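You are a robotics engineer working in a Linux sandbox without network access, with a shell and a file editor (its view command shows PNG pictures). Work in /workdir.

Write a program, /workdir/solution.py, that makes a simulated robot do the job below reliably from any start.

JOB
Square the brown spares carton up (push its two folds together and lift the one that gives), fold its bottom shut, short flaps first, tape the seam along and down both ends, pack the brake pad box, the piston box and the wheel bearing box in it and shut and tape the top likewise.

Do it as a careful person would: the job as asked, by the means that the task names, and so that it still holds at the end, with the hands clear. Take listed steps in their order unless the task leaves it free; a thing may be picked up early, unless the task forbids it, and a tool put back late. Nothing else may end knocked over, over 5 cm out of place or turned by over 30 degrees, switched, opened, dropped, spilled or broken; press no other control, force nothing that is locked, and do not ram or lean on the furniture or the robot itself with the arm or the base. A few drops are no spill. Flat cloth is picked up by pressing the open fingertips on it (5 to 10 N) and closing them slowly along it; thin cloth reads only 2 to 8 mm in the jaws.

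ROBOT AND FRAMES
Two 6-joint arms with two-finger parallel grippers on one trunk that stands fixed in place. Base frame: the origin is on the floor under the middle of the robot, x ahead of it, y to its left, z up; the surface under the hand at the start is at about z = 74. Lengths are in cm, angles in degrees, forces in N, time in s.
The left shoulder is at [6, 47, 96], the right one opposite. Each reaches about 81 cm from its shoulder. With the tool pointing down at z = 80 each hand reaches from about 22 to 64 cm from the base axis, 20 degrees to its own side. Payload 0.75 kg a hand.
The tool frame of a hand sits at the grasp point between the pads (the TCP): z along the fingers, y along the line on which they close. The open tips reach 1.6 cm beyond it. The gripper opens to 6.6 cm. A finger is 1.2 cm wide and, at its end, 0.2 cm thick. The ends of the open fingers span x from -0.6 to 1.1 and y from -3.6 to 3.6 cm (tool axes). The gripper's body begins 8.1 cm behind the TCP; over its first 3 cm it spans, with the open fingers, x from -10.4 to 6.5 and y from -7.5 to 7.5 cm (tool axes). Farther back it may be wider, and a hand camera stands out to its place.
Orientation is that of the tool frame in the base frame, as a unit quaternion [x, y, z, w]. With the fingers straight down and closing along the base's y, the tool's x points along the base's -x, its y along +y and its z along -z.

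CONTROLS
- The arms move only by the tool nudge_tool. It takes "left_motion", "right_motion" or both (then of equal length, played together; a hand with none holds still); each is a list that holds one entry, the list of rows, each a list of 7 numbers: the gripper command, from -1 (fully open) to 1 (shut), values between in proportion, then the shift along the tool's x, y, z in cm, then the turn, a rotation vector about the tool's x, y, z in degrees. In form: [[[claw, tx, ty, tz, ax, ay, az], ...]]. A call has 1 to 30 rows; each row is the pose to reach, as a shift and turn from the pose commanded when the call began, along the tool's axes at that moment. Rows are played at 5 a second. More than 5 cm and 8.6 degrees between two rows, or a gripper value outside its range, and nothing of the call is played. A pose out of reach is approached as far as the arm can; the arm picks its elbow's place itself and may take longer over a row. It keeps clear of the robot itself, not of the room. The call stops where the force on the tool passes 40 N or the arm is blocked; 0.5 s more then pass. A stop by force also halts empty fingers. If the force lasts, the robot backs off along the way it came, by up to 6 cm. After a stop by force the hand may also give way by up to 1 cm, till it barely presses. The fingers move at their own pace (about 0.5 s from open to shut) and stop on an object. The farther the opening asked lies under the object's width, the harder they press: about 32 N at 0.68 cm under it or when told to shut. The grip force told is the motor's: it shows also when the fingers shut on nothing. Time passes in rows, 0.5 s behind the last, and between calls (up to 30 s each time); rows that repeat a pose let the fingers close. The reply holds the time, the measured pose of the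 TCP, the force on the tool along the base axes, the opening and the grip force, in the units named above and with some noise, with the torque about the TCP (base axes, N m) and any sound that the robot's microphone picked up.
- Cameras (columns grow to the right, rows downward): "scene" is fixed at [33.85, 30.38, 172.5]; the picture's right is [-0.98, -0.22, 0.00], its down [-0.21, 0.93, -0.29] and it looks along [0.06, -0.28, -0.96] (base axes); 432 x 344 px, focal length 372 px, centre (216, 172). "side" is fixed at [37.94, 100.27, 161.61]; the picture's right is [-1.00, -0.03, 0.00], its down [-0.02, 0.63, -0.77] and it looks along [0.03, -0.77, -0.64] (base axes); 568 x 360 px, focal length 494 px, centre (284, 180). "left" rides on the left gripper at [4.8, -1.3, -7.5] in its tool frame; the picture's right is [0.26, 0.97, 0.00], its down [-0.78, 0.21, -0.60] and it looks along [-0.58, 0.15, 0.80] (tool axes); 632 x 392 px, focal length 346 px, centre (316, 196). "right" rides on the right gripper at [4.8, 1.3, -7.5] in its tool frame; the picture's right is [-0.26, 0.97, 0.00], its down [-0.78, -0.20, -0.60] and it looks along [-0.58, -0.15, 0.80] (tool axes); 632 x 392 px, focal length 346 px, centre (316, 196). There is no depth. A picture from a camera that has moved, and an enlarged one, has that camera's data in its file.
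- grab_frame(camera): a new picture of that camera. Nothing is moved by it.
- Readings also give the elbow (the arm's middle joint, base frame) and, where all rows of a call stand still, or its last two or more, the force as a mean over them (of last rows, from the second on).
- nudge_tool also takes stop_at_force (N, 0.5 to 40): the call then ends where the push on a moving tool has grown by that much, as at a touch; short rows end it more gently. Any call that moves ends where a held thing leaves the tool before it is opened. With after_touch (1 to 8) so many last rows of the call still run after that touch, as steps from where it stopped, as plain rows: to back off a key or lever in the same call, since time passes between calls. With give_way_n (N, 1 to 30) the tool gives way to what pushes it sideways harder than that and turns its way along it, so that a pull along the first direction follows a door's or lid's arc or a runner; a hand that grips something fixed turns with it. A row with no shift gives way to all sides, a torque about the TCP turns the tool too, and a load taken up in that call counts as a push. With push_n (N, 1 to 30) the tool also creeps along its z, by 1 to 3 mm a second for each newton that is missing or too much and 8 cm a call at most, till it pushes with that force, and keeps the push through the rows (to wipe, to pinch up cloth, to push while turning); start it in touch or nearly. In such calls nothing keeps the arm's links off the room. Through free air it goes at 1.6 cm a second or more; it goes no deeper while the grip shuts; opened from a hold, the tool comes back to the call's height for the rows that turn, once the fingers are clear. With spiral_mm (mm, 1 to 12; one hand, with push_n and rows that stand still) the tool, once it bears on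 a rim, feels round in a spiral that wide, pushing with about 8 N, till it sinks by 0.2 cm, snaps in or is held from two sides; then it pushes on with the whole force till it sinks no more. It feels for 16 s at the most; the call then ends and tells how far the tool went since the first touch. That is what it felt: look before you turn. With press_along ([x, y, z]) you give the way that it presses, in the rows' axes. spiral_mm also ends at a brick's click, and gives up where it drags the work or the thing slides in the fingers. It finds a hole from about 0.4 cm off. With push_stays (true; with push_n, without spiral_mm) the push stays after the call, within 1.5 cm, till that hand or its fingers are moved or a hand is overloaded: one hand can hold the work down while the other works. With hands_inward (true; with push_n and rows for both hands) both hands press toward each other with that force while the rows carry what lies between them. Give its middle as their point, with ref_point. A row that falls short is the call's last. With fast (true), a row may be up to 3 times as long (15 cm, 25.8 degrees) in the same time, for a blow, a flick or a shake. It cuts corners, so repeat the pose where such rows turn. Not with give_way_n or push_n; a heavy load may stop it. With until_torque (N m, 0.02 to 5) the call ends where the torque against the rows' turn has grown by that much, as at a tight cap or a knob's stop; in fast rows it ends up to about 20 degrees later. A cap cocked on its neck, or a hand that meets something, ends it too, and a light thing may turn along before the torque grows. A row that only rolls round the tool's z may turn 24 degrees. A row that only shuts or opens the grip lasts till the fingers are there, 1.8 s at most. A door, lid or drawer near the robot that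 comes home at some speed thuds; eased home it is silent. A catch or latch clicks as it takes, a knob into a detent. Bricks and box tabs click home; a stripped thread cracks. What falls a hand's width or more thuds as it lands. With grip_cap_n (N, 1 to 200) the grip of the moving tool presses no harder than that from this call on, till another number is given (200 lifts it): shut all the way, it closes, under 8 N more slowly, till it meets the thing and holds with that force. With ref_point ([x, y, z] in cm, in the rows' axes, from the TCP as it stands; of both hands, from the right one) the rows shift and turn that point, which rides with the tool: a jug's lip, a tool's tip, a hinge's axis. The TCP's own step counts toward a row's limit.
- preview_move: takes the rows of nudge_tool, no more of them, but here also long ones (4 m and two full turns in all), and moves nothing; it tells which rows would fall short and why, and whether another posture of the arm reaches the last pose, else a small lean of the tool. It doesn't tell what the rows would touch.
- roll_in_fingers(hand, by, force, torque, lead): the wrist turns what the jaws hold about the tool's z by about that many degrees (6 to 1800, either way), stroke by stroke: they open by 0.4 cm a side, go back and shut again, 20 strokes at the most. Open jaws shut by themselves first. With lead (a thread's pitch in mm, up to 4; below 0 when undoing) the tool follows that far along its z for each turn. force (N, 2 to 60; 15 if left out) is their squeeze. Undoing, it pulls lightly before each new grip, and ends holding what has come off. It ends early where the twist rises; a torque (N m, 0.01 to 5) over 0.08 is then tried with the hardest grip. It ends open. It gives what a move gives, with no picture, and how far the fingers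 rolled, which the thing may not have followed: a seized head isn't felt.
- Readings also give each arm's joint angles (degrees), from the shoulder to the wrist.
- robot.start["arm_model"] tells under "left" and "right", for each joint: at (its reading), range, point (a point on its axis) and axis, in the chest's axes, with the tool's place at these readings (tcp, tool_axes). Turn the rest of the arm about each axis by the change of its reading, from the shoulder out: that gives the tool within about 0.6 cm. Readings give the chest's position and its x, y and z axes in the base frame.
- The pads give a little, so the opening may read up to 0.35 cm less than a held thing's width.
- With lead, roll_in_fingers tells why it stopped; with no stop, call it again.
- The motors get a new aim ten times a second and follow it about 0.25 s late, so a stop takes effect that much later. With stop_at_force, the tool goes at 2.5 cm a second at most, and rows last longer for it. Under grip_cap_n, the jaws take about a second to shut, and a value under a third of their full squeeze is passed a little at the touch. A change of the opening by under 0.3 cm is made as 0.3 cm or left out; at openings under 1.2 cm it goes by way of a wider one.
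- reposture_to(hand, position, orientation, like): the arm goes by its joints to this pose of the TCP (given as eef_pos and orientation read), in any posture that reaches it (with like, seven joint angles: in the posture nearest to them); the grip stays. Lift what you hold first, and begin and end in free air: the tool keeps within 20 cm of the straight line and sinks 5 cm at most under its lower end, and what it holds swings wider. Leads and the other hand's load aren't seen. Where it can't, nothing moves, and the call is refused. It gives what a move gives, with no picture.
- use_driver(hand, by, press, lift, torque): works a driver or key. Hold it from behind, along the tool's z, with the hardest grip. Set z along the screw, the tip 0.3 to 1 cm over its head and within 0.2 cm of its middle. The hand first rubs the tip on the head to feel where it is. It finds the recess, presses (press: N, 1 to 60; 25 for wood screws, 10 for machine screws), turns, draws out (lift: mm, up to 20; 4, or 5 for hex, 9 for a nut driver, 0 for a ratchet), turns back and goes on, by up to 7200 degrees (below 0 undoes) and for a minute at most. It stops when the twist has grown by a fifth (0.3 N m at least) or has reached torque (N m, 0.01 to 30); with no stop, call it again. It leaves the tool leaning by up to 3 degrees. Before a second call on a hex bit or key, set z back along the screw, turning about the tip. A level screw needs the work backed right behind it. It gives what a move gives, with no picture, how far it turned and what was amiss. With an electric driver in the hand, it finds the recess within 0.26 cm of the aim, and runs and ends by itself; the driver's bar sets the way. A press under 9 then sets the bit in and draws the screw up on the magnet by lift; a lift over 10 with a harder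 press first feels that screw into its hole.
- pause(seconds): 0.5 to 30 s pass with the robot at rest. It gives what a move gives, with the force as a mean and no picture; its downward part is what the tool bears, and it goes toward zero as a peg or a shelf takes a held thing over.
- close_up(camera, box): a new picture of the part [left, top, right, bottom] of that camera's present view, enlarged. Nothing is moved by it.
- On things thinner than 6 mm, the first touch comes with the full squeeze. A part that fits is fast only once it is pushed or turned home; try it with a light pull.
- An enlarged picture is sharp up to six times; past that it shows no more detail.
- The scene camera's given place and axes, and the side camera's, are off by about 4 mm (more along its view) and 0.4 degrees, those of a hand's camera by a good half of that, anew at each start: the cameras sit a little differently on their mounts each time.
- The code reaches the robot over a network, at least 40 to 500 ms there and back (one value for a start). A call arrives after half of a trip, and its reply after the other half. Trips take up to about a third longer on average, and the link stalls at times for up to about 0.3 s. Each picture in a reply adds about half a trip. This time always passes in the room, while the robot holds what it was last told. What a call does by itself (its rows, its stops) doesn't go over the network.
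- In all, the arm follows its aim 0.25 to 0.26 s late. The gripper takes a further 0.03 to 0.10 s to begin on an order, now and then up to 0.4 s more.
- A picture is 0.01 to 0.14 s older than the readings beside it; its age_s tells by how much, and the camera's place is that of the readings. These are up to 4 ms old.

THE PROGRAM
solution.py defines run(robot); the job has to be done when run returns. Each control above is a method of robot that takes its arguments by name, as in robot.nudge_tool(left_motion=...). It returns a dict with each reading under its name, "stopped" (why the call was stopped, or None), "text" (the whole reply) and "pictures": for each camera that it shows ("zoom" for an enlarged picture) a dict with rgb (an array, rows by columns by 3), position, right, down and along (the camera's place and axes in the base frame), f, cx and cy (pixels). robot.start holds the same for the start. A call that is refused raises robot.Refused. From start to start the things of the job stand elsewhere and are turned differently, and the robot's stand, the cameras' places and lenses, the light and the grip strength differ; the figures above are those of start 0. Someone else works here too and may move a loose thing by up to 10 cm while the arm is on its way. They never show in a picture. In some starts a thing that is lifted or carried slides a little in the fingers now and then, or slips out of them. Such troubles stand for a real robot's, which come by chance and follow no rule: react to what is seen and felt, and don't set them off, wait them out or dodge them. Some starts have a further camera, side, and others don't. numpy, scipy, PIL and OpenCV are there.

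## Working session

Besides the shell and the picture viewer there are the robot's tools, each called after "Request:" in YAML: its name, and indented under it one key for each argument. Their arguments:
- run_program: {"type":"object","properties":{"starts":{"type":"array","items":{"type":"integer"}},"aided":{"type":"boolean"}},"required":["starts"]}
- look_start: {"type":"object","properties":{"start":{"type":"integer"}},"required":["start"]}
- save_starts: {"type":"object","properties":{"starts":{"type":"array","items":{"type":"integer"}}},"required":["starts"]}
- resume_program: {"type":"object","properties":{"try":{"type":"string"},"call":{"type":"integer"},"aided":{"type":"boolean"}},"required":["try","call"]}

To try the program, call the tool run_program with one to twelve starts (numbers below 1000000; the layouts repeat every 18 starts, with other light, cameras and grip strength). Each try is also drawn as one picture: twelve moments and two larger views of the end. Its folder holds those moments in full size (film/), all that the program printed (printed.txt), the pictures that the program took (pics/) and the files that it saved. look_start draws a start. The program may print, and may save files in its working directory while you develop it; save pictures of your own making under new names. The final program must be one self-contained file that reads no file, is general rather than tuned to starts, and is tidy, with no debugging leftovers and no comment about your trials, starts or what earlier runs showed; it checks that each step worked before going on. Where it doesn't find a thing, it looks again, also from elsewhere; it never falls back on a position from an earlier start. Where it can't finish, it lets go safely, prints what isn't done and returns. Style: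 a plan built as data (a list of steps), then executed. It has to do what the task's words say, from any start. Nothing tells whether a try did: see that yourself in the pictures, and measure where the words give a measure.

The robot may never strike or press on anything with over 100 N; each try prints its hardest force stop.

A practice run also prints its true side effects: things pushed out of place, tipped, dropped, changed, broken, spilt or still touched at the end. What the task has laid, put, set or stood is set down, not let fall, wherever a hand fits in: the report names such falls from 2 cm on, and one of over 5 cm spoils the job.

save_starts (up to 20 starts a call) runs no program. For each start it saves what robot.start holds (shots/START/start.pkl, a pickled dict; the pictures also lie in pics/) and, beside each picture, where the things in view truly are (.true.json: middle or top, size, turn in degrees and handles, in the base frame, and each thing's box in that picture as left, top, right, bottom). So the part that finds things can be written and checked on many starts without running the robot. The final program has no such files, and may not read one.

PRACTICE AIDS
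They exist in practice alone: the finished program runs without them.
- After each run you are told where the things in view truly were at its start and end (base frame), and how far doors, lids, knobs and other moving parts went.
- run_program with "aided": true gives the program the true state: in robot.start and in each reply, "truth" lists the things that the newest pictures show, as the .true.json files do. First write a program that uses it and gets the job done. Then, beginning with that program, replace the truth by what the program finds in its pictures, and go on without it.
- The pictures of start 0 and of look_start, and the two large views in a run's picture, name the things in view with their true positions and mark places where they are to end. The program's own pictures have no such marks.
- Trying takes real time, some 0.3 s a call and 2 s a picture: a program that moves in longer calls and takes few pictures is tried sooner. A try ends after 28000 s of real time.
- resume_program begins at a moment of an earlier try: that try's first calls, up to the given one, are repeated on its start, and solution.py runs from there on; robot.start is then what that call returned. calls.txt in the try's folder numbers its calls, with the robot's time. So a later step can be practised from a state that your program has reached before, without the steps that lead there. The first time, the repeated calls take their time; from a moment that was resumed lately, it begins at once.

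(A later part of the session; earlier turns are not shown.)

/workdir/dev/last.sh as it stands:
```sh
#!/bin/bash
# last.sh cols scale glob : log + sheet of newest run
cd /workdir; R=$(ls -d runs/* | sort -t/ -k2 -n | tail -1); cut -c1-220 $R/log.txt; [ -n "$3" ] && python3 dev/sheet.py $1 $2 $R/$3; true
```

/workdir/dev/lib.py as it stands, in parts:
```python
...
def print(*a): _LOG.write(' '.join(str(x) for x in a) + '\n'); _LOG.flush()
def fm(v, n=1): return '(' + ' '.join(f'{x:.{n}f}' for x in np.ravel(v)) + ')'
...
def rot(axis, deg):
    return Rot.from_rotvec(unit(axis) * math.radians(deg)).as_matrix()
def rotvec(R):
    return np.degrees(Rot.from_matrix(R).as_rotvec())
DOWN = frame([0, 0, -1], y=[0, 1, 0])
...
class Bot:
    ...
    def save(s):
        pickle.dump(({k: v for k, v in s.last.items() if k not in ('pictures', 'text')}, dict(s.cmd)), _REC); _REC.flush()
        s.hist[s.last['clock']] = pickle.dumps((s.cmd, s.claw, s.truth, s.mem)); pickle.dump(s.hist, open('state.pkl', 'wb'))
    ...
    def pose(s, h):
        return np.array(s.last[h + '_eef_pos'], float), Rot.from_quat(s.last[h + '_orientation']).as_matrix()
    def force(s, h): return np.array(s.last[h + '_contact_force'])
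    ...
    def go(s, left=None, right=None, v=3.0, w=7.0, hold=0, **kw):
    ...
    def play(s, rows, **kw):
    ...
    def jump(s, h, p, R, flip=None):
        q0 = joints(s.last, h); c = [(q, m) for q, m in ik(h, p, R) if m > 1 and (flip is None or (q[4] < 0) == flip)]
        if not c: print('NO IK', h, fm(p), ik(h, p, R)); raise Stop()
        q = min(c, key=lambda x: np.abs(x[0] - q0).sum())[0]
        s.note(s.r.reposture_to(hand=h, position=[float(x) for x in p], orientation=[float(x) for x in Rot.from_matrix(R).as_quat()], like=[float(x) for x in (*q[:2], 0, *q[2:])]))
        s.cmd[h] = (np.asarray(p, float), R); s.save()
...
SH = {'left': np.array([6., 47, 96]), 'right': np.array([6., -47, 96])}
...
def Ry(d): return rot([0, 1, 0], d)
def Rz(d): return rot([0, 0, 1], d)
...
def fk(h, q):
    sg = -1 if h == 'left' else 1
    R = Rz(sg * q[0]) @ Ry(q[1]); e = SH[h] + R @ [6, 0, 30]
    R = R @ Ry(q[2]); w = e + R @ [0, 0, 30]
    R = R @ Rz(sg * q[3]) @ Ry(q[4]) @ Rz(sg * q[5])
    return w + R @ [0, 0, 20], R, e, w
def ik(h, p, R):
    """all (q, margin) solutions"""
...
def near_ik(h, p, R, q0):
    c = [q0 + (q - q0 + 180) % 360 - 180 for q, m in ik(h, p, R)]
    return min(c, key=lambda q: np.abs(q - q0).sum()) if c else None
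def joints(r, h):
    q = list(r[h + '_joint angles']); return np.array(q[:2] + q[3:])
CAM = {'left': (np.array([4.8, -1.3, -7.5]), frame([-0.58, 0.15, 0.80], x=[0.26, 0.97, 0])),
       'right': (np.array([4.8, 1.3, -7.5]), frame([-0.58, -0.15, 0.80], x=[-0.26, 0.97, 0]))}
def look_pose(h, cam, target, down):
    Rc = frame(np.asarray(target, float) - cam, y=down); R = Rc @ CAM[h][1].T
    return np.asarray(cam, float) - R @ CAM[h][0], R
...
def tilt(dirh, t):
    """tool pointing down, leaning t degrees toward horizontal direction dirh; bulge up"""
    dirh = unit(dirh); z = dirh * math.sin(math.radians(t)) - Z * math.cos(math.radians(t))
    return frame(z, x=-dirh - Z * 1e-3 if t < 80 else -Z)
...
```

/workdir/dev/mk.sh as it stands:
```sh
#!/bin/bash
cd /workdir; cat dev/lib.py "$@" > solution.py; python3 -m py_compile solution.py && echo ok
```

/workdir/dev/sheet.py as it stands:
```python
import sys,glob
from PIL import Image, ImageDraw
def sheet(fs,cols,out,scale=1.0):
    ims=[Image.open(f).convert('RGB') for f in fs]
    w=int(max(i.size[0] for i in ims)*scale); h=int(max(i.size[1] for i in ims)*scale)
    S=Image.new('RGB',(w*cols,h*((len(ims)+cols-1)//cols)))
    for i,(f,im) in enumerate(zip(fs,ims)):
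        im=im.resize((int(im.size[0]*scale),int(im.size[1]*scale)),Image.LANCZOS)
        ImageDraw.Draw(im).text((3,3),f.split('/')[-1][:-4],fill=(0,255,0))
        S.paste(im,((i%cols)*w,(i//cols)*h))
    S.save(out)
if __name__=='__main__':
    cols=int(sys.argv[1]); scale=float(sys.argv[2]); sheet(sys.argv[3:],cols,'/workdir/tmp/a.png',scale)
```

Request:
run_program:
  starts: [0]
  aided: true

```text
start 0: the program ran to its end; ended at 54 s after 31 calls; force stops 2, the hardest at 40 N; side effects: spares carton left bottom is still touched; picture: runs/023_start0/film.png
truly, at the start (base frame, cm): brown spares carton middle [44.7, -6.8, 74.2], turned -95.0 degrees; brake pad box middle [35.7, 30.8, 75.5], turned -66.0 degrees; brown spares carton inside top [40.2, -6.5, 81.8], turned -95.0 degrees; piston box middle [56.8, 17.9, 76.6], turned -100.0 degrees; wheel bearing box middle [49.8, 30.1, 75.4], turned -20.0 degrees; brown spares carton left bottom flap middle [36.5, -3.1, 74.8], turned to 0.0 degrees (shut 90.0, open 0.0); brown spares carton front bottom flap middle [35.8, -6.1, 74.2], turned to 0.0 degrees (shut 90.0, open 0.0); brown spares carton left wall middle [44.9, -3.8, 74.8], turned to 2.0 degrees (shut 90.0, open 0.0); brown spares carton back bottom flap middle [34.5, -21.0, 75.1], turned to 0.0 degrees (shut 90.0, open 0.0); brown spares carton back wall middle [43.3, -21.8, 75.1], turned to 178.0 degrees (shut 90.0, open 0.0); brown spares carton left top flap middle [53.4, -4.6, 74.8], turned to 0.0 degrees (shut 90.0, open 0.0); brown spares carton front top flap middle [53.5, -7.6, 74.2], turned to 0.0 degrees (shut 90.0, open 0.0); brown spares carton back top flap middle [52.2, -22.6, 75.1], turned to 0.0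 degrees (shut 90.0, open 0.0); leaflet middle [71.5, -12.5, 87.3], turned -109.0 degrees
truly, at the end (base frame, cm): brown spares carton middle [45.3, 1.7, 74.2], turned -92.0 degrees; brake pad box middle [35.7, 30.8, 75.5], turned -66.0 degrees; brown spares carton inside top [40.9, 1.9, 81.9], turned -92.0 degrees; piston box middle [56.8, 17.9, 76.6], turned -100.0 degrees; wheel bearing box middle [49.8, 30.1, 75.4], turned -20.0 degrees; brown spares carton front bottom flap middle [36.4, 2.0, 74.2], turned to -0.0 degrees (shut 90.0, open 0.0); brown spares carton left bottom flap middle [36.9, 5.0, 74.8], turned to 0.4 degrees (shut 90.0, open 0.0); brown spares carton right wall middle [44.5, -16.3, 74.4], turned to 2.0 degrees (shut 90.0, open 0.0); brown spares carton back wall middle [44.7, -13.3, 75.1], turned to 178.0 degrees (shut 90.0, open 0.0); brown spares carton left wall middle [45.4, 4.7, 74.8], turned to 2.0 degrees (shut 90.0, open 0.0); brown spares carton back bottom flap middle [35.8, -12.9, 75.1], turned to 0.0 degrees (shut 90.0, open 0.0); brown spares carton back top flap middle [53.5, -13.7, 75.1], turned to -0.4 degrees (shut 90.0, open 0.0); brown spares carton front top flap middle [54.2, 1.3, 74.2], turned to 0.0 degrees (shut 90.0, open 0.0); brown spares carton left top flap middle [53.9, 4.3, 74.8], turned to 0.0 degrees (shut 90.0, open 0.0); red tape gun middle [45.5, -44.9, 76.9], turned -4.0 degrees; leaflet middle [71.6, -12.5, 87.3], turned -109.0 degrees
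truly, parts that move: brown spares carton left bottom flap turns from 90 (shut) to 0 (open) degrees: 0 at the start, 0 to 0.6 on the way, 0.4 at the end; brown spares carton front bottom flap turns from 90 (shut) to 0 (open) degrees: 0 at the start, 0 to 0 on the way, -0 at the end; brown spares carton left wall turns from 90 (shut) to 0 (open) degrees: 2 at the start, 2 to 2 on the way, 2 at the end; brown spares carton back bottom flap turns from 90 (shut) to 0 (open) degrees: 0 at the start, 0 to 0 on the way, 0 at the end; brown spares carton back wall turns from 90 (shut) to 0 (open) degrees: 178 at the start, 178 to 178 on the way, 178 at the end; brown spares carton left top flap turns from 90 (shut) to 0 (open) degrees: 0 at the start, 0 to 0 on the way, 0 at the end; brown spares carton front top flap turns from 90 (shut) to 0 (open) degrees: 0 at the start, 0 to 0 on the way, 0 at the end; brown spares carton back top flap turns from 90 (shut) to 0 (open) degrees: 0 at the start, -0.4 to 0 on the way, -0.4 at the end
```

```bash
cd /workdir && dev/last.sh 3 0.7 '[ab]*.png' | cut -c1-260
```

```text
   >> ["stopped in row 11 (right hand)=the force on the tool changed by as much as was asked; the commanded pose now lies on the row's line, as far along as the tool got"]
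[13.0] dragged C(44.9 2.2 74.2) y-93 t0 W(2) bot(0 nan 0 0) top(0 nan 0 0)
   >> ['stopped in row 7 (right hand)=the force on the tool passed its limit at 40 N (the readings are from after the stop); the commanded pose is now the measured one']
[21.4] table C(44.9 2.2 74.2) y-93 t0 W(2) bot(0 nan 0 0) top(0 nan 0 0) |l(29.7 0.3 75.8) e(0.0 0.0 0.0) F(-7 12 16) |r(44.2 -25.4 77.9) e(0.0 0.0 0.0) F(-12 -1 37)
[26.5] hover C(44.9 2.2 74.2) y-93 t0 W(2) bot(0 nan 0 0) top(0 nan 0 0) |l(29.8 0.4 76.6) e(0.0 0.5 -0.8) F(0 0 -2) |r(44.2 -25.4 77.9) e(-0.0 -0.0 0.0) F(0 0 1)
[29.9] in C(44.9 2.2 74.2) y-93 t0 W(2) bot(0 nan 0 0) top(0 nan 0 0) |l(32.1 -0.1 77.5) e(-0.1 0.2 0.1) F(-1 2 1) |r(44.2 -25.4 77.9) e(-0.0 -0.0 0.0) F(0 0 1)
[33.1] pin C(45.2 1.8 74.2) y-92 t0 W(2) bot(1 nan 0 0) top(0 nan 0 0) |l(32.4 -0.7 76.9) e(0.2 -0.4 1.6) F(-5 8 17) |r(44.2 -25.4 77.9) e(-0.0 0.0 0.0) F(0 0 1)
   >> ['stopped in row 12 (right hand)=the force on the tool passed its limit at 40 N (the readings are from after the stop); the commanded pose is now the measured one']
[37.6] under C(45.3 1.7 74.2) y-92 t0 W(2 2) bot(0 nan 0 0) top(0 0 0 0) |l(32.5 -0.8 77.0) e(0.0 0.0 0.0) F(-1 0 4) |r(45.0 -25.4 77.5) e(0.0 0.0 0.0) F(0 0 0)
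[40.8] 5 C(45.3 1.7 74.2) y-92 t0 W(2 2) bot(0 nan 0 0) top(0 0 0 0) |l(32.5 -0.8 77.0) e(0.0 0.0 0.0) F(0 2 2) |r(44.1 -23.5 76.3) e(-0.2 -0.1 0.1) F(-3 -1 3)
[42.7] 10 C(45.3 1.7 74.2) y-92 t0 W(2 2) bot(0 nan 0 0) top(0 0 0 0) |l(32.5 -0.8 77.0) e(0.0 0.0 0.0) F(0 1 1) |r(44.0 -23.5 76.5) e(-0.3 -0.3 -0.8) F(2 1 -4)
[45.8] 15 C(45.3 1.7 74.2) y-92 t0 W(2 2) bot(0 nan 0 0) top(0 0 0 0) |l(32.5 -0.8 77.0) e(0.0 0.0 0.0) F(0 1 1) |r(44.2 -23.3 77.6) e(-0.1 -0.3 -0.9) F(3 1 -4)
[47.8] 20 C(45.3 1.7 74.2) y-92 t0 W(2 2) bot(0 nan 0 0) top(0 0 0 0) |l(32.5 -0.8 77.0) e(0.0 0.0 0.0) F(0 1 0) |r(44.1 -22.9 78.7) e(-0.2 -0.3 -0.9) F(3 1 -4)
[50.0] 30 C(45.3 1.7 74.2) y-92 t0 W(2 2) bot(0 nan 0 0) top(0 0 0 0) |l(32.5 -0.8 77.0) e(0.0 0.0 0.0) F(0 1 1) |r(43.9 -22.0 80.7) e(-0.4 -0.4 -1.1) F(0 0 -3)
[54.2] 45 C(45.3 1.7 74.2) y-92 t0 W(2 2) bot(0 nan 0 0) top(0 0 0 0) |l(32.5 -0.8 77.0) e(0.0 0.0 0.0) F(0 1 1) |r(44.1 -19.9 83.4) e(-0.4 -0.5 -1.2) F(0 0 -4)
```

View /workdir/tmp/a.png

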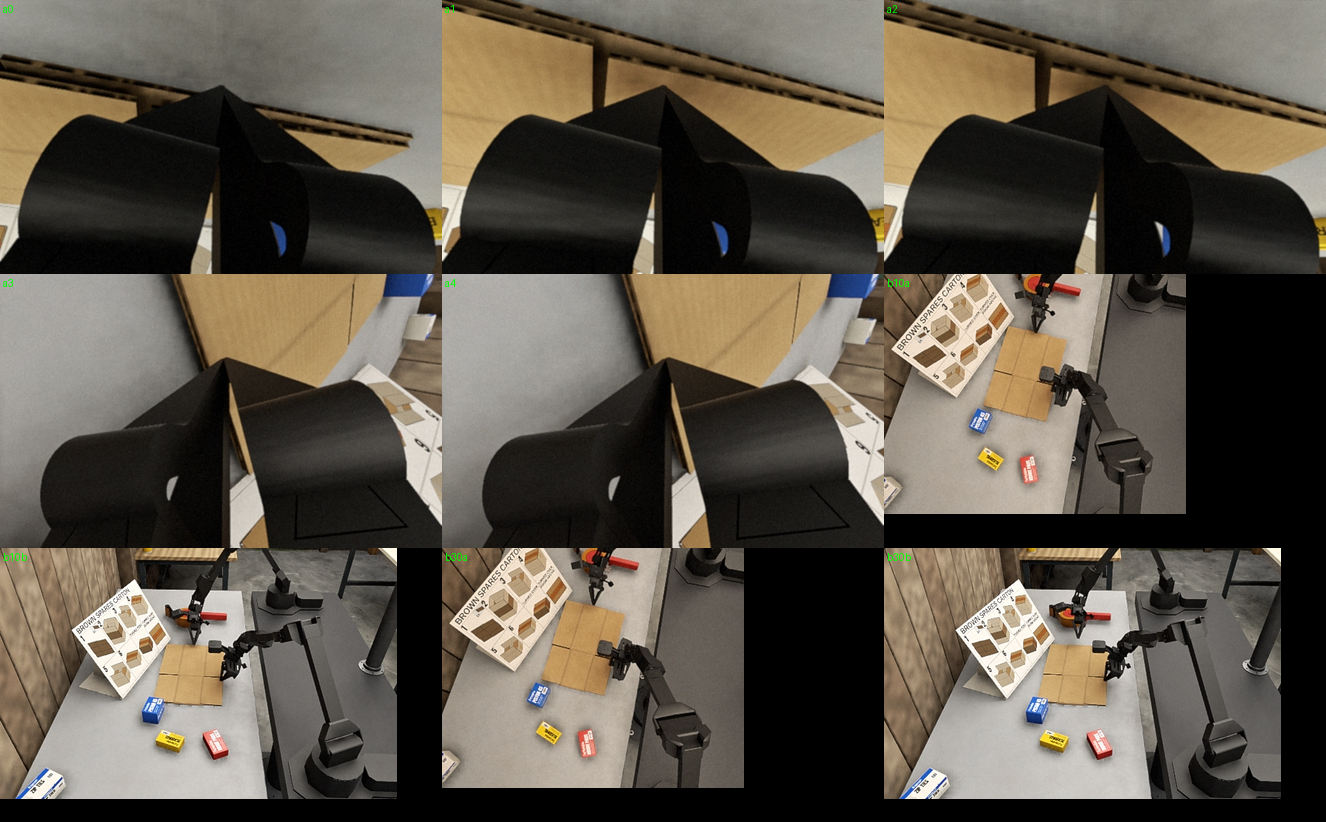

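```bash
cd /workdir && python3 -c "import cv2; print(cv2.__version__, hasattr(cv2,'SIFT_create'))" && cat > dev/e14.py <<'EOF'
def main(b):
    rng=np.random.default_rng(int(abs(b.pose('left')[0][0])*100))
    b.pic('scene'); b.pic('side')
    L=b.truth['leaflet']; lc=np.array(L['centre']); y=math.radians(L['yaw']); eW=np.array([math.cos(y),math.sin(y),0]); eN=np.cross(eW,Z)
    if eN[0]>0: eN=-eN
    data=[]; park={'left':[25,40,108],'right':[25,-40,108]}
    b.go(left=[(park['left'],DOWN)],right=[(park['right'],DOWN)])
    for h in ('left','right'):
        n=0
        while n<22:
            X=lc+eW*rng.uniform(-8,8)+eN*4+Z*rng.uniform(-8,2)
            cam=np.array([rng.uniform(22,42),rng.uniform(-15,35) if h=='left' else rng.uniform(-45,10),rng.uniform(90,118)])
            p,R=look_pose(h,cam,X,-Z); Rc=R@CAM[h][1]
            R=rot(Rc[:,2],rng.choice([0,0,90,-90])+rng.uniform(-40,40))@rot(Rc[:,0],rng.uniform(-12,12))@R; p=cam-R@CAM[h][0]
            if p[2]<91 or (p-lc)@eN<20: continue
            s=[q for q,m in ik(h,p,R) if m>12 and q[2]>25]
            if not s: continue
            try: b.jump(h,p+[0,0,3],R)
            except (Stop,b.r.Refused): continue
            for k in range(2):
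                d=rng.normal(size=3); d=d/np.linalg.norm(d)*3
                try: b.go(**{h:[(p+d,rot(rng.normal(size=3),6)@R)]},hold=2)
                except Stop: b.cmd[h]=b.pose(h); break
            pic=b.pic(h); n+=1
            data.append(dict(h=h,pic=pic,r={k:v for k,v in b.last.items() if k not in('pictures','text','truth')},cmd=b.cmd[h]))
        b.jump(h,park[h],DOWN,flip=False)
    pickle.dump((data,b.truth),open('cal.pkl','wb'))
EOF
dev/mk.sh dev/e14.py
```

```text
4.12.0 True
ok
```

Request:
run_program:
  starts: [0]
  aided: true

```text
start 0: the program ran to its end; ended at 316 s after 180 calls; force stops 0; side effects: none; picture: runs/024_start0/film.png
truly, at the start (base frame, cm): brown spares carton middle [44.7, -6.8, 74.2], turned -95.0 degrees; brake pad box middle [35.7, 30.8, 75.5], turned -66.0 degrees; brown spares carton inside top [40.2, -6.5, 81.8], turned -95.0 degrees; piston box middle [56.8, 17.9, 76.6], turned -100.0 degrees; wheel bearing box middle [49.8, 30.1, 75.4], turned -20.0 degrees; brown spares carton left bottom flap middle [36.5, -3.1, 74.8], turned to 0.0 degrees (shut 90.0, open 0.0); brown spares carton front bottom flap middle [35.8, -6.1, 74.2], turned to 0.0 degrees (shut 90.0, open 0.0); brown spares carton left wall middle [44.9, -3.8, 74.8], turned to 2.0 degrees (shut 90.0, open 0.0); brown spares carton back bottom flap middle [34.5, -21.0, 75.1], turned to 0.0 degrees (shut 90.0, open 0.0); brown spares carton back wall middle [43.3, -21.8, 75.1], turned to 178.0 degrees (shut 90.0, open 0.0); brown spares carton left top flap middle [53.4, -4.6, 74.8], turned to 0.0 degrees (shut 90.0, open 0.0); brown spares carton front top flap middle [53.5, -7.6, 74.2], turned to 0.0 degrees (shut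 90.0, open 0.0); brown spares carton back top flap middle [52.2, -22.6, 75.1], turned to 0.0 degrees (shut 90.0, open 0.0); leaflet middle [71.5, -12.5, 87.3], turned -109.0 degrees
truly, at the end (base frame, cm): brown spares carton middle [44.7, -6.8, 74.2], turned -95.0 degrees; brake pad box middle [35.7, 30.8, 75.5], turned -66.0 degrees; brown spares carton inside top [40.2, -6.5, 81.8], turned -95.0 degrees; piston box middle [56.8, 17.9, 76.6], turned -100.0 degrees; wheel bearing box middle [49.8, 30.1, 75.4], turned -20.0 degrees; brown spares carton right bottom flap middle [34.6, -24.0, 74.4], turned to -0.0 degrees (shut 90.0, open 0.0); red tape gun middle [44.4, -43.5, 76.9], turned 0.0 degrees; brown spares carton back bottom flap middle [34.5, -21.0, 75.1], turned to 0.0 degrees (shut 90.0, open 0.0); brown spares carton right wall middle [43.1, -24.8, 74.4], turned to 2.0 degrees (shut 90.0, open 0.0); brown spares carton back wall middle [43.3, -21.8, 75.1], turned to 178.0 degrees (shut 90.0, open 0.0)
truly, parts that move: brown spares carton left bottom flap turns from 90 (shut) to 0 (open) degrees: 0 at the start, 0 to 0 on the way, 0 at the end; brown spares carton front bottom flap turns from 90 (shut) to 0 (open) degrees: 0 at the start, 0 to 0 on the way, 0 at the end; brown spares carton left wall turns from 90 (shut) to 0 (open) degrees: 2 at the start, 2 to 2 on the way, 2 at the end; brown spares carton back bottom flap turns from 90 (shut) to 0 (open) degrees: 0 at the start, 0 to 0 on the way, 0 at the end; brown spares carton back wall turns from 90 (shut) to 0 (open) degrees: 178 at the start, 178 to 178 on the way, 178 at the end; brown spares carton left top flap turns from 90 (shut) to 0 (open) degrees: 0 at the start, 0 to 0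 on the way, 0 at the end; brown spares carton front top flap turns from 90 (shut) to 0 (open) degrees: 0 at the start, 0 to 0 on the way, 0 at the end; brown spares carton back top flap turns from 90 (shut) to 0 (open) degrees: 0 at the start, 0 to 0 on the way, 0 at the end
```

```bash
cd /workdir && R=$(ls -d runs/* | tail -1); cut -c1-200 $R/log.txt | head -20; python3 -c "
import pickle,numpy as np
from PIL import Image
d,T=pickle.load(open('$R/cal.pkl','rb'))
o=Image.new('RGB',(8*158,6*98))
for i,x in enumerate(d): o.paste(Image.fromarray(x['pic']['rgb']).resize((158,98)),(i%8*158,i//8*98))
o.save('tmp/a.png')"
```

```text
UNREACHABLE left 0 (31.9 -6.9 98.2) [  72.     22.29   96.58  -90.07   23.66 -174.74]
UNREACHABLE left 1 (38.9 -9.9 102.9) [ 61.1   26.61  83.47 -85.97   3.67 203.96]
UNREACHABLE right 1 (38.2 -2.7 101.6) [ 59.38   9.55 107.93 -87.05  14.78 176.4 ]
   >> ["right hand out of reach, approached as far as the arm can=row 2 (row 2: the arm can't take that pose from this posture; short by 0.4 cm and 1.0 degrees)"]
```

View /workdir/tmp/a.png

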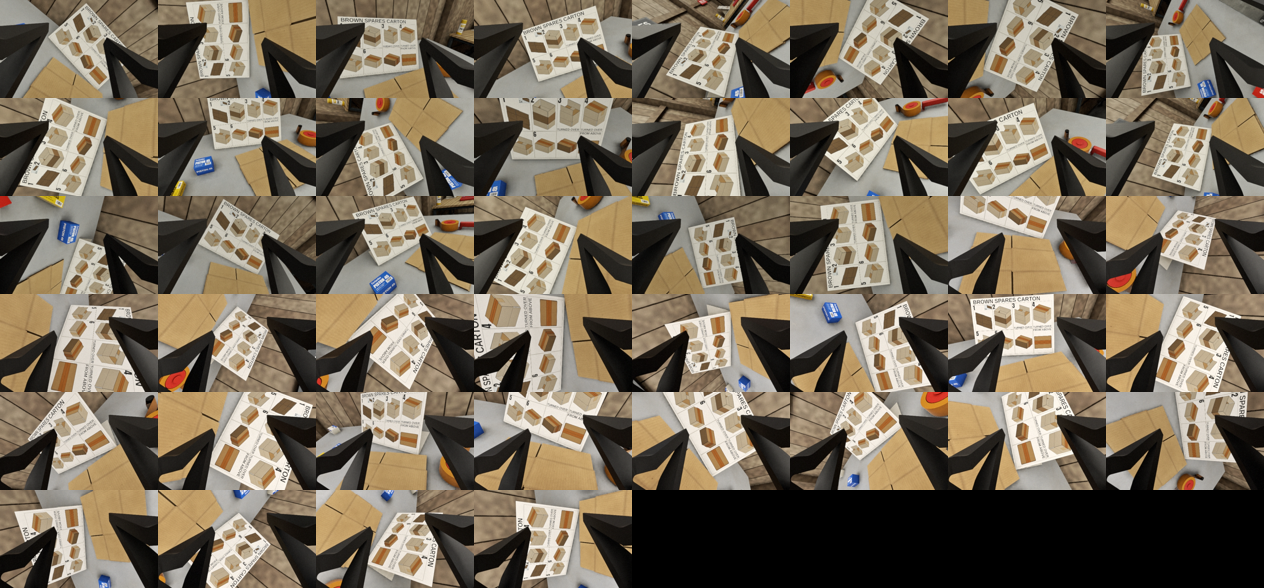

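```bash
cd /workdir && mkdir -p cal && cat > cal/ba.py <<'EOF'
import sys,pickle,numpy as np,cv2,math
from scipy.spatial.transform import Rotation as Rot
from scipy.optimize import least_squares
from scipy.sparse import lil_matrix
np.set_printoptions(precision=2,suppress=True,linewidth=170)
run=sys.argv[1]
data,T=pickle.load(open(f'/workdir/runs/{run}/cal.pkl','rb'))
sift=cv2.SIFT_create(3000,contrastThreshold=0.02)
def K(p): return np.array([[p['f'],0,p['cx']-.5],[0,p['f'],p['cy']-.5],[0,0,1]])
def RC(p): return np.column_stack([p['right'],p['down'],p['along']]),np.array(p['position'],float)
L=T['leaflet']; lc=np.array(L['centre']); y=math.radians(L['yaw']); eW=np.array([math.cos(y),math.sin(y),0]); eB=np.cross([0,0,1],eW)
if eB[0]<0: eB=-eB
up=eB*math.cos(math.radians(62))+np.array([0,0,1])*math.sin(math.radians(62))
O=lc-eB*9.65; O[2]=74.2; P=np.column_stack([eW,up,np.cross(eW,up)])
S=20; W,H=56*S,44*S
M=np.array([[1/S,0,-28],[0,-1/S,37],[0,0,1]])   # canvas px -> plane cm
def Hm(p,R,C): return K(p)@R.T@np.column_stack([P[:,0],P[:,1],O-C])
def rect(p,R,C): return cv2.warpPerspective(cv2.cvtColor(p['rgb'],cv2.COLOR_RGB2GRAY),Hm(p,R,C)@M,(W,H),flags=cv2.INTER_CUBIC|cv2.WARP_INVERSE_MAP)
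poses=[RC(d['pic']) for d in data]
F=[]
for d,(R,C) in zip(data,poses):
    g=rect(d['pic'],R,C); m=cv2.erode(cv2.morphologyEx((g>130).astype(np.uint8),cv2.MORPH_CLOSE,np.ones((61,61))),np.ones((9,9)))
    k,de=sift.detectAndCompute(g,m); pts=np.array([x.pt for x in k]); ang=np.array([x.angle for x in k])
    uv=cv2.perspectiveTransform(pts[None],Hm(d['pic'],R,C)@M)[0]; F.append((pts,de,uv))
pairs=[]; bf=cv2.BFMatcher()
for i in range(len(F)):
    for j in range(i):
        ms=[a for a,b in bf.knnMatch(F[i][1],F[j][1],k=2) if a.distance<0.8*b.distance and np.linalg.norm(F[i][0][a.queryIdx]-F[j][0][a.trainIdx])<8*S]
        if len(ms)<20: continue
        a=np.array([m.queryIdx for m in ms]); b=np.array([m.trainIdx for m in ms])
        Hh,inl=cv2.findHomography(F[i][0][a],F[j][0][b],cv2.RANSAC,2.0); inl=inl.ravel()>0
        if inl.sum()>=20:
            s=np.random.permutation(np.nonzero(inl)[0])[:40]; pairs.append((i,j,F[i][2][a[s]],F[j][2][b[s]]))
print('pairs',len(pairs))
I=np.concatenate([[i]*len(a) for i,j,a,b in pairs]); J=np.concatenate([[j]*len(a) for i,j,a,b in pairs])
A=np.concatenate([p[2] for p in pairs]); B=np.concatenate([p[3] for p in pairs]); n=len(data)
R0=np.array([p[0] for p in poses]); C0=np.array([p[1] for p in poses]); Ki=np.array([np.linalg.inv(K(d['pic'])) for d in data]); Ks=np.array([K(d['pic']) for d in data])
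ra=np.einsum('nij,nj->ni',Ki[I],np.c_[A,np.ones(len(A))])
def unp(x):
    x=x.reshape(n,6); return Rot.from_rotvec(np.radians(x[:,:3])).as_matrix()@R0,C0+x[:,3:]
def res(x):
    R,C=unp(x); d=np.einsum('nij,nj->ni',R[I],ra); X=C[I]+d*(((O-C[I])@P[:,2])/(d@P[:,2]))[:,None]
    c=np.einsum('nji,nj->ni',R[J],X-C[J]); u=np.einsum('nij,nj->ni',Ks[J],c)
    return np.r_[(u[:,:2]/u[:,2:]-B).ravel(),(x.reshape(n,6)*[.02,.02,.02,.1,.1,.1]).ravel()]
def Jac(x):
    r0=res(x); Jm=lil_matrix((len(r0),len(x))); return r0
x=np.zeros(6*n)
for it in range(12):
    r=res(x); w=np.ones(len(r)); m=len(A)*2; w[:m]=1/np.sqrt(1+(r[:m]/(20*0.5**it+0.5))**2)
    Jm=np.zeros((len(r),6*n),np.float32)
    for k in range(6*n):
        d=x.copy(); d[k]+=1e-3; Jm[:,k]=(res(d)-r)/1e-3*w
    Jm=Jm.astype(float); x-=np.linalg.solve(Jm.T@Jm,Jm.T@(r*w))
    if it%4==3: print(it,np.median(np.abs(res(x)[:m])))
R,C=unp(x)
acc=np.zeros((H,W)); st=np.array([rect(d['pic'],R[i],C[i]) for i,d in enumerate(data)]).astype(float); st[st<1]=np.nan
cv2.imwrite('/workdir/cal/canon.png',np.nan_to_num(np.nanpercentile(st[:, ::1, ::1],70,axis=0)).astype(np.uint8)) if len(sys.argv)>2 else None
pickle.dump(([{k:v for k,v in d.items() if k!='pic'} for d in data],R0,C0,R,C,O,P),open(f'/workdir/cal/{run}.pkl','wb'))
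EOF
time python3 cal/ba.py 024_start0 1 2>&1 | tail -5
cat > cal/an.py <<'EOF'
import sys,os; os.chdir('/workdir/tmp'); exec(open('/workdir/dev/lib.py').read()); del print
data,R0,C0,R,C,O,P=pickle.load(open(f'/workdir/cal/{sys.argv[1]}.pkl','rb'))
for i,d in enumerate(data):
    h=d['h']; r=d['r']; p=np.array(r[h+'_eef_pos']); Rt=Rot.from_quat(r[h+'_orientation']).as_matrix()
    dR=R[i]@R0[i].T; pt=C[i]+dR@(p-C0[i])
    if i%2==0: print(h[0],fm(joints(r,h),0),'rot base',fm(rotvec(dR)),'tool',fm(Rt.T@rotvec(dR)),'dcam',fm(C[i]-C0[i]),'dtcp',fm(pt-p))
EOF
python3 cal/an.py 024_start0
```

```text
pairs 942
3 0.16666512953247548
7 0.16632996264557676
11 0.16611874365345258
l (82 30 96 -91 87 -27) rot base (-0.3 -2.2 2.1) tool (0.9 2.9 -0.5) dcam (0.7 0.8 -0.1) dtcp (1.0 1.1 0.2)
l (69 20 112 -138 59 -41) rot base (-1.6 -2.8 1.6) tool (2.2 2.8 0.4) dcam (0.7 0.8 -0.0) dtcp (1.0 0.9 0.5)
l (9 35 117 104 92 -46) rot base (-2.9 -2.4 0.3) tool (2.8 0.9 2.2) dcam (0.8 0.3 0.1) dtcp (0.9 0.2 0.7)
l (65 39 53 -51 76 -16) rot base (0.2 -0.7 1.3) tool (-0.6 1.2 -0.7) dcam (0.6 0.9 -0.0) dtcp (0.7 1.1 0.1)
l (60 26 77 -29 11 143) rot base (0.6 -0.7 0.9) tool (0.4 -1.1 0.4) dcam (0.6 0.6 -0.4) dtcp (0.7 0.8 -0.4)
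l (33 9 82 47 64 27) rot base (-0.9 -0.6 -1.4) tool (0.8 0.8 1.4) dcam (-0.3 0.7 -0.2) dtcp (-0.3 0.5 -0.1)
l (29 33 115 -59 -69 114) rot base (0.4 -1.8 1.9) tool (-0.3 -1.9 1.7) dcam (1.5 0.1 -0.5) dtcp (1.7 0.3 -0.4)
l (62 26 76 -94 19 -109) rot base (-0.8 -1.6 2.0) tool (2.6 0.6 0.2) dcam (0.7 0.8 0.1) dtcp (1.0 0.9 0.3)
l (54 2 133 102 -49 -161) rot base (-1.9 -0.6 -0.7) tool (-0.7 -1.6 -1.2) dcam (1.0 0.2 -0.8) dtcp (1.0 -0.0 -0.6)
l (23 11 142 148 72 -14) rot base (-2.3 -3.0 0.6) tool (2.1 3.0 1.0) dcam (0.6 0.5 0.2) dtcp (0.8 0.4 0.7)
l (77 12 87 111 -90 146) rot base (-1.3 -1.1 -1.5) tool (-1.9 -0.9 -0.9) dcam (0.6 0.3 -0.8) dtcp (0.7 0.0 -0.6)
r (79 29 91 -78 86 -91) rot base (-1.4 1.1 -2.3) tool (-1.8 -1.9 -1.1) dcam (0.2 -0.4 -0.7) dtcp (-0.1 -0.7 -0.7)
r (24 11 123 115 37 -31) rot base (0.7 -2.2 -2.6) tool (-2.5 -2.5 -0.5) dcam (0.1 -1.0 0.7) dtcp (0.5 -1.2 1.1)
r (28 -1 143 139 27 -93) rot base (0.1 -2.0 -3.0) tool (0.5 -3.6 0.3) dcam (0.3 -0.9 0.3) dtcp (0.5 -1.3 0.6)
r (58 -18 138 -65 58 13) rot base (-0.5 0.2 -2.0) tool (-0.2 1.9 0.8) dcam (-0.9 -0.7 0.0) dtcp (-0.8 -1.0 -0.0)
r (78 32 90 -90 95 -68) rot base (-1.5 1.1 -2.7) tool (-2.5 -1.1 -1.8) dcam (0.2 -0.4 -0.5) dtcp (-0.0 -0.9 -0.6)
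r (58 0 137 -104 68 -9) rot base (-0.9 -0.4 -3.2) tool (-2.6 2.2 -0.5) dcam (-0.7 -0.9 0.2) dtcp (-0.5 -1.4 0.2)
r (55 -14 156 46 -60 152) rot base (-0.8 -0.9 -3.3) tool (-3.3 0.5 -0.9) dcam (-0.4 -0.9 0.1) dtcp (-0.2 -1.4 0.1)
r (69 30 110 65 -65 77) rot base (-1.4 -0.1 -3.4) tool (-1.1 -3.3 -1.2) dcam (0.6 -0.8 -0.5) dtcp (0.4 -1.4 -0.5)
r (34 -8 141 -15 -28 133) rot base (0.1 -1.4 -2.7) tool (-2.5 -1.9 -0.0) dcam (-0.2 -0.8 0.4) dtcp (0.0 -1.1 0.6)
r (59 10 82 -39 95 -18) rot base (0.1 1.1 -0.0) tool (-1.0 0.0 -0.4) dcam (-0.7 -0.3 0.2) dtcp (-0.9 -0.3 0.0)
r (4 -2 104 61 69 27) rot base (2.2 -3.0 -0.7) tool (-3.4 -0.2 -1.7) dcam (-0.9 -0.8 1.3) dtcp (-0.5 -0.6 1.7)
real	0m55.237s
user	1m4.757s
sys	0m1.596s
```

```bash
cd /workdir && cat > cal/fit.py <<'EOF'
import sys,os; os.chdir('/workdir/tmp'); exec(open('/workdir/dev/lib.py').read()); del print
from scipy.optimize import least_squares
data,R0,C0,R,C,O,P=pickle.load(open(f'/workdir/cal/{sys.argv[1]}.pkl','rb'))
def chain(h,q):
    sg=-1 if h=='left' else 1; ax=[];pt=[]
    Rr=Rz(sg*q[0]); ax.append(sg*Z); pt.append(SH[h])
    ax.append(Rr[:,1]); pt.append(SH[h]); Rr=Rr@Ry(q[1]); e=SH[h]+Rr@[6,0,30]
    ax.append(Rr[:,1]); pt.append(e); Rr=Rr@Ry(q[2]); w=e+Rr@[0,0,30]
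    ax.append(sg*Rr[:,2]); pt.append(w); Rr=Rr@Rz(sg*q[3])
    ax.append(Rr[:,1]); pt.append(w); Rr=Rr@Ry(q[4])
    ax.append(sg*Rr[:,2]); pt.append(w); Rr=Rr@Rz(sg*q[5])
    return np.array(ax),np.array(pt),e,w,Rr
def grav(h,q):
    ax,pt,e,w,Rr=chain(h,q); t=np.zeros(6)
    for j0,m,c in ((2,0.8,SH[h]+(e-SH[h])*.7),(3,0.73,e+(w-e)*.6),(5,0.12,w+Rr[:,2]*4),(6,0.6,w+Rr@[-1.0,0,9.5])):
        for j in range(j0): t[j]+=ax[j]@np.cross((c-pt[j])/100,[0,0,-9.81*m])
    return t
Q=[];G=[];CH=[];E=[]
for d in data:
    h=d['h']; r=d['r']; q=joints(r,h); Q.append(q); G.append(grav(h,q)); CH.append(chain(h,q))
    qc=near_ik(h,*d['cmd'],q); qm=near_ik(h,np.array(r[h+'_eef_pos']),Rot.from_quat(r[h+'_orientation']).as_matrix(),q); E.append(qm-qc)
G=np.array(G);E=np.array(E)
def solve(feat,names,show=True):
    nf=len(feat[0][0]); rows=[];y=[]
    for i,d in enumerate(data):
        k=0 if d['h']=='left' else 1; ax,pt,e,w,Rr=CH[i]; A=np.zeros((6,7+2*(6+6*nf))); o=7+k*(6+6*nf); rad=math.pi/180
        for a in range(3):
            u=np.eye(3)[a]; A[:3,a]=u; A[3:,a]=np.cross(u,C0[i]-O)*rad; A[3:,3+a]=u
            A[:3,o+a]=Rr[:,a]; A[3:,o+3+a]=Rr[:,a]
        A[3:,6]=(C0[i]-O)/100
        for j in range(6):
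            for f in range(nf):
                A[:3,o+6+f*6+j]=ax[j]*feat[i][j][f]; A[3:,o+6+f*6+j]=np.cross(ax[j],C0[i]-pt[j])*rad*feat[i][j][f]
        rows.append(A); y.append(np.r_[rotvec(R[i]@R0[i].T),C[i]-C0[i]])
    A=np.vstack(rows); y=np.concatenate(y); w=np.tile([1/.15]*3+[1/.08]*3,len(data))
    pr=np.r_[[1/2]*7,np.tile(np.r_[[1/.3]*3,[1/.25]*3,[1/2]*(6*nf)],2)]
    x=np.linalg.lstsq(np.vstack([A*w[:,None],np.diag(pr)]),np.r_[y*w,pr*0],rcond=None)[0]
    r=(y-A@x).reshape(-1,6); print(names,'rms',fm(np.sqrt((r**2).mean(0)),2))
    if show:
        print(' gauge',fm(x[:7],2))
        for k in range(2):
            o=7+k*(6+6*nf); print(' cam',fm(x[o:o+6],2),*[f'{n}{fm(x[o+6+6*f:o+12+6*f],2)}' for f,n in enumerate(names)])
    return r
one=np.ones_like(G)
solve(np.stack([one],-1),['off'])
solve(np.stack([one,G],-1),['off','g'])
r=solve(np.stack([one,G,np.tanh(G/0.03)],-1),['off','g','sg'])
r=solve(np.stack([one,G,np.tanh(G/0.03),np.sign(E)],-1),['off','g','sg','dir'])
Qr=np.radians(Q)
r=solve(np.stack([one,G,np.sin(Qr),np.cos(Qr)],-1),['off','g','s','c'])
print(np.sqrt((G**2).mean(0)))
for h in ('left','right'):
    m=[d['h']==h for d in data]
    for j in range(6): print(h[0],j,fm(np.sort(E[m,j])[::2],2))
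EOF
python3 cal/fit.py 024_start0
```

```text
['off'] rms (0.08 0.07 0.06 0.04 0.06 0.06)
 gauge (-0.69 -1.98 -0.79 1.22 -1.05 0.85 0.15)
 cam (-0.05 0.01 -0.01 0.09 0.11 -0.02) off(-0.94 -0.61 0.69 1.01 1.82 -0.34)
 cam (0.35 0.13 -0.00 0.22 -0.20 -0.44) off(-0.42 -0.25 0.06 3.29 0.11 -1.60)
['off', 'g'] rms (0.06 0.07 0.05 0.04 0.05 0.05)
 gauge (-0.68 -1.86 -0.80 1.13 -1.07 0.73 0.12)
 cam (-0.08 -0.02 -0.01 0.10 0.11 -0.04) off(-0.97 -0.73 0.55 0.99 1.81 -0.36) g(-0.00 0.01 0.04 -0.30 -0.19 -0.76)
 cam (0.38 0.11 -0.00 0.23 -0.19 -0.45) off(-0.44 -0.27 -0.08 3.30 0.12 -1.66) g(0.00 0.00 0.03 -0.32 -0.14 -0.22)
['off', 'g', 'sg'] rms (0.06 0.07 0.05 0.04 0.05 0.05)
 gauge (-0.68 -1.86 -0.80 1.13 -1.07 0.73 0.12)
 cam (-0.08 -0.02 -0.01 0.10 0.11 -0.04) off(-0.97 -0.37 0.28 0.99 1.81 -0.36) g(-0.00 0.01 0.04 -0.26 -0.19 -0.69) sg(-0.00 -0.37 0.28 -0.01 -0.00 -0.00)
 cam (0.37 0.11 -0.00 0.23 -0.19 -0.45) off(-0.44 -0.14 -0.04 3.30 0.12 -1.66) g(0.00 0.00 0.02 -0.27 -0.20 -0.00) sg(0.00 -0.14 -0.04 -0.02 0.02 -0.01)
['off', 'g', 'sg', 'dir'] rms (0.06 0.07 0.05 0.04 0.05 0.05)
 gauge (-0.68 -1.84 -0.80 1.12 -1.07 0.72 0.09)
 cam (-0.08 -0.02 -0.01 0.10 0.10 -0.04) off(-0.97 -0.37 0.27 0.99 1.81 -0.36) g(-0.00 0.01 0.04 -0.25 -0.19 -0.69) sg(0.00 -0.37 0.27 -0.02 -0.01 -0.01) dir(-0.01 0.00 -0.00 -0.00 0.00 -0.02)
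 cam (0.37 0.11 -0.00 0.24 -0.19 -0.46) off(-0.45 -0.15 -0.03 3.29 0.13 -1.66) g(-0.00 0.00 0.02 -0.30 -0.22 0.04) sg(0.00 -0.15 -0.03 -0.01 0.03 -0.01) dir(0.02 0.01 -0.00 0.00 0.01 0.02)
['off', 'g', 's', 'c'] rms (0.06 0.06 0.06 0.02 0.04 0.05)
 gauge (-0.65 -1.91 -0.77 1.20 -1.00 0.73 0.43)
 cam (-0.06 -0.01 -0.01 0.04 0.14 0.04) off(-0.72 -0.62 0.95 1.04 1.81 -0.31) g(0.00 -0.03 -0.12 -0.36 -0.30 -1.49) s(-0.22 -0.15 0.20 -0.03 -0.12 -0.03) c(-0.06 0.22 0.44 0.01 0.02 -0.00)
 cam (0.37 0.12 -0.00 0.20 -0.21 -0.42) off(-0.75 -0.23 0.20 3.28 0.08 -1.62) g(-0.00 0.01 -0.08 -0.28 -0.10 -0.61) s(0.16 -0.29 0.24 0.01 -0.04 -0.07) c(0.28 -0.03 0.23 0.06 0.06 -0.04)
[0.   5.68 3.13 0.33 0.36 0.04]
l 0 (-0.39 -0.19 -0.17 -0.07 -0.06 0.00 0.00 0.05 0.08 0.08 0.18)
l 1 (0.00 0.02 0.13 0.16 0.27 0.46 1.34 1.44 1.73 1.85 1.95)
l 2 (-0.40 -0.13 -0.07 -0.00 0.00 0.23 0.47 0.64 0.95 1.05 1.07)
l 3 (-0.99 -0.48 -0.21 -0.14 -0.08 0.00 0.02 0.11 0.15 0.37 0.53)
l 4 (-0.42 -0.30 -0.24 -0.00 0.00 0.07 0.20 0.24 0.39 0.46 0.65)
l 5 (-0.64 -0.18 -0.09 0.00 0.03 0.11 0.27 0.29 0.32 0.37 0.45)
r 0 (-0.41 -0.21 -0.18 -0.16 -0.09 -0.01 0.00 0.02 0.05 0.10 0.22)
r 1 (-0.25 -0.03 0.00 0.05 0.15 0.36 0.92 1.22 1.46 1.58 1.95)
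r 2 (-0.28 0.00 0.03 0.05 0.12 0.27 0.33 0.85 0.90 1.04 1.31)
r 3 (-0.63 -0.48 -0.15 -0.08 -0.02 0.00 0.07 0.20 0.30 0.31 0.50)
r 4 (-0.75 -0.32 -0.15 -0.14 -0.00 0.00 0.08 0.20 0.31 0.32 0.41)
r 5 (-0.60 -0.25 -0.13 -0.03 0.00 0.01 0.11 0.23 0.30 0.51 0.69)
```

```bash
cd /workdir
cat > dev/e15.py <<'EOF'
def main(b):
    rng=np.random.default_rng(1); data=[]
    b.go(left=[([36,25,100],DOWN)],right=[([36,-25,100],DOWN)])
    for k in range(9):
        tg={}
        for h,sg in (('left',1),('right',-1)):
            while True:
                p=np.array([rng.uniform(26,46),sg*rng.uniform(14,40),rng.uniform(92,108)]); a=rng.uniform(0,360)
                R=tilt([math.cos(math.radians(a)),math.sin(math.radians(a)),0],rng.uniform(0,70))@Rz(rng.choice([0,90,-90]))
                s=[q for q,m in ik(h,p,R) if m>20 and q[2]>35 and q[4]>25]
                if s and (p-20*R[:,2])[1]*sg>12: break
            b.jump(h,p,R,flip=False); tg[h]=s[0]
        for n in range(12):
            rows={}; sc=rng.choice([0.5,1.5,3]); N=int(rng.choice([1,3,6])); q0={}
            for h in tg:
                q0[h]=near_ik(h,*b.cmd[h],joints(b.last,h)); q1=tg[h]+rng.uniform(-1,1,6)*sc*[1,.7,.7,1,1,1]
                if np.abs(q1-q0[h]).max()/N>1.8: N=int(np.abs(q1-q0[h]).max()/1.8)+1
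                rows[h]=q1
            prev={h:near_ik(h,*b.pose(h),joints(b.last,h)) for h in tg}
            try: b.play({h:[(*fk(h,q0[h]+(q1-q0[h])*(i+1)/N)[:2],-1) for i in range(N)] for h,q1 in rows.items()})
            except Stop: break
            for h in tg: data.append((h,N,q0[h],rows[h],prev[h],near_ik(h,*b.pose(h),joints(b.last,h)),b.force(h),b.last[h+'_moment']))
    pickle.dump(data,open('trk.pkl','wb'))
EOF
dev/mk.sh dev/e15.py
```

```text
ok
```

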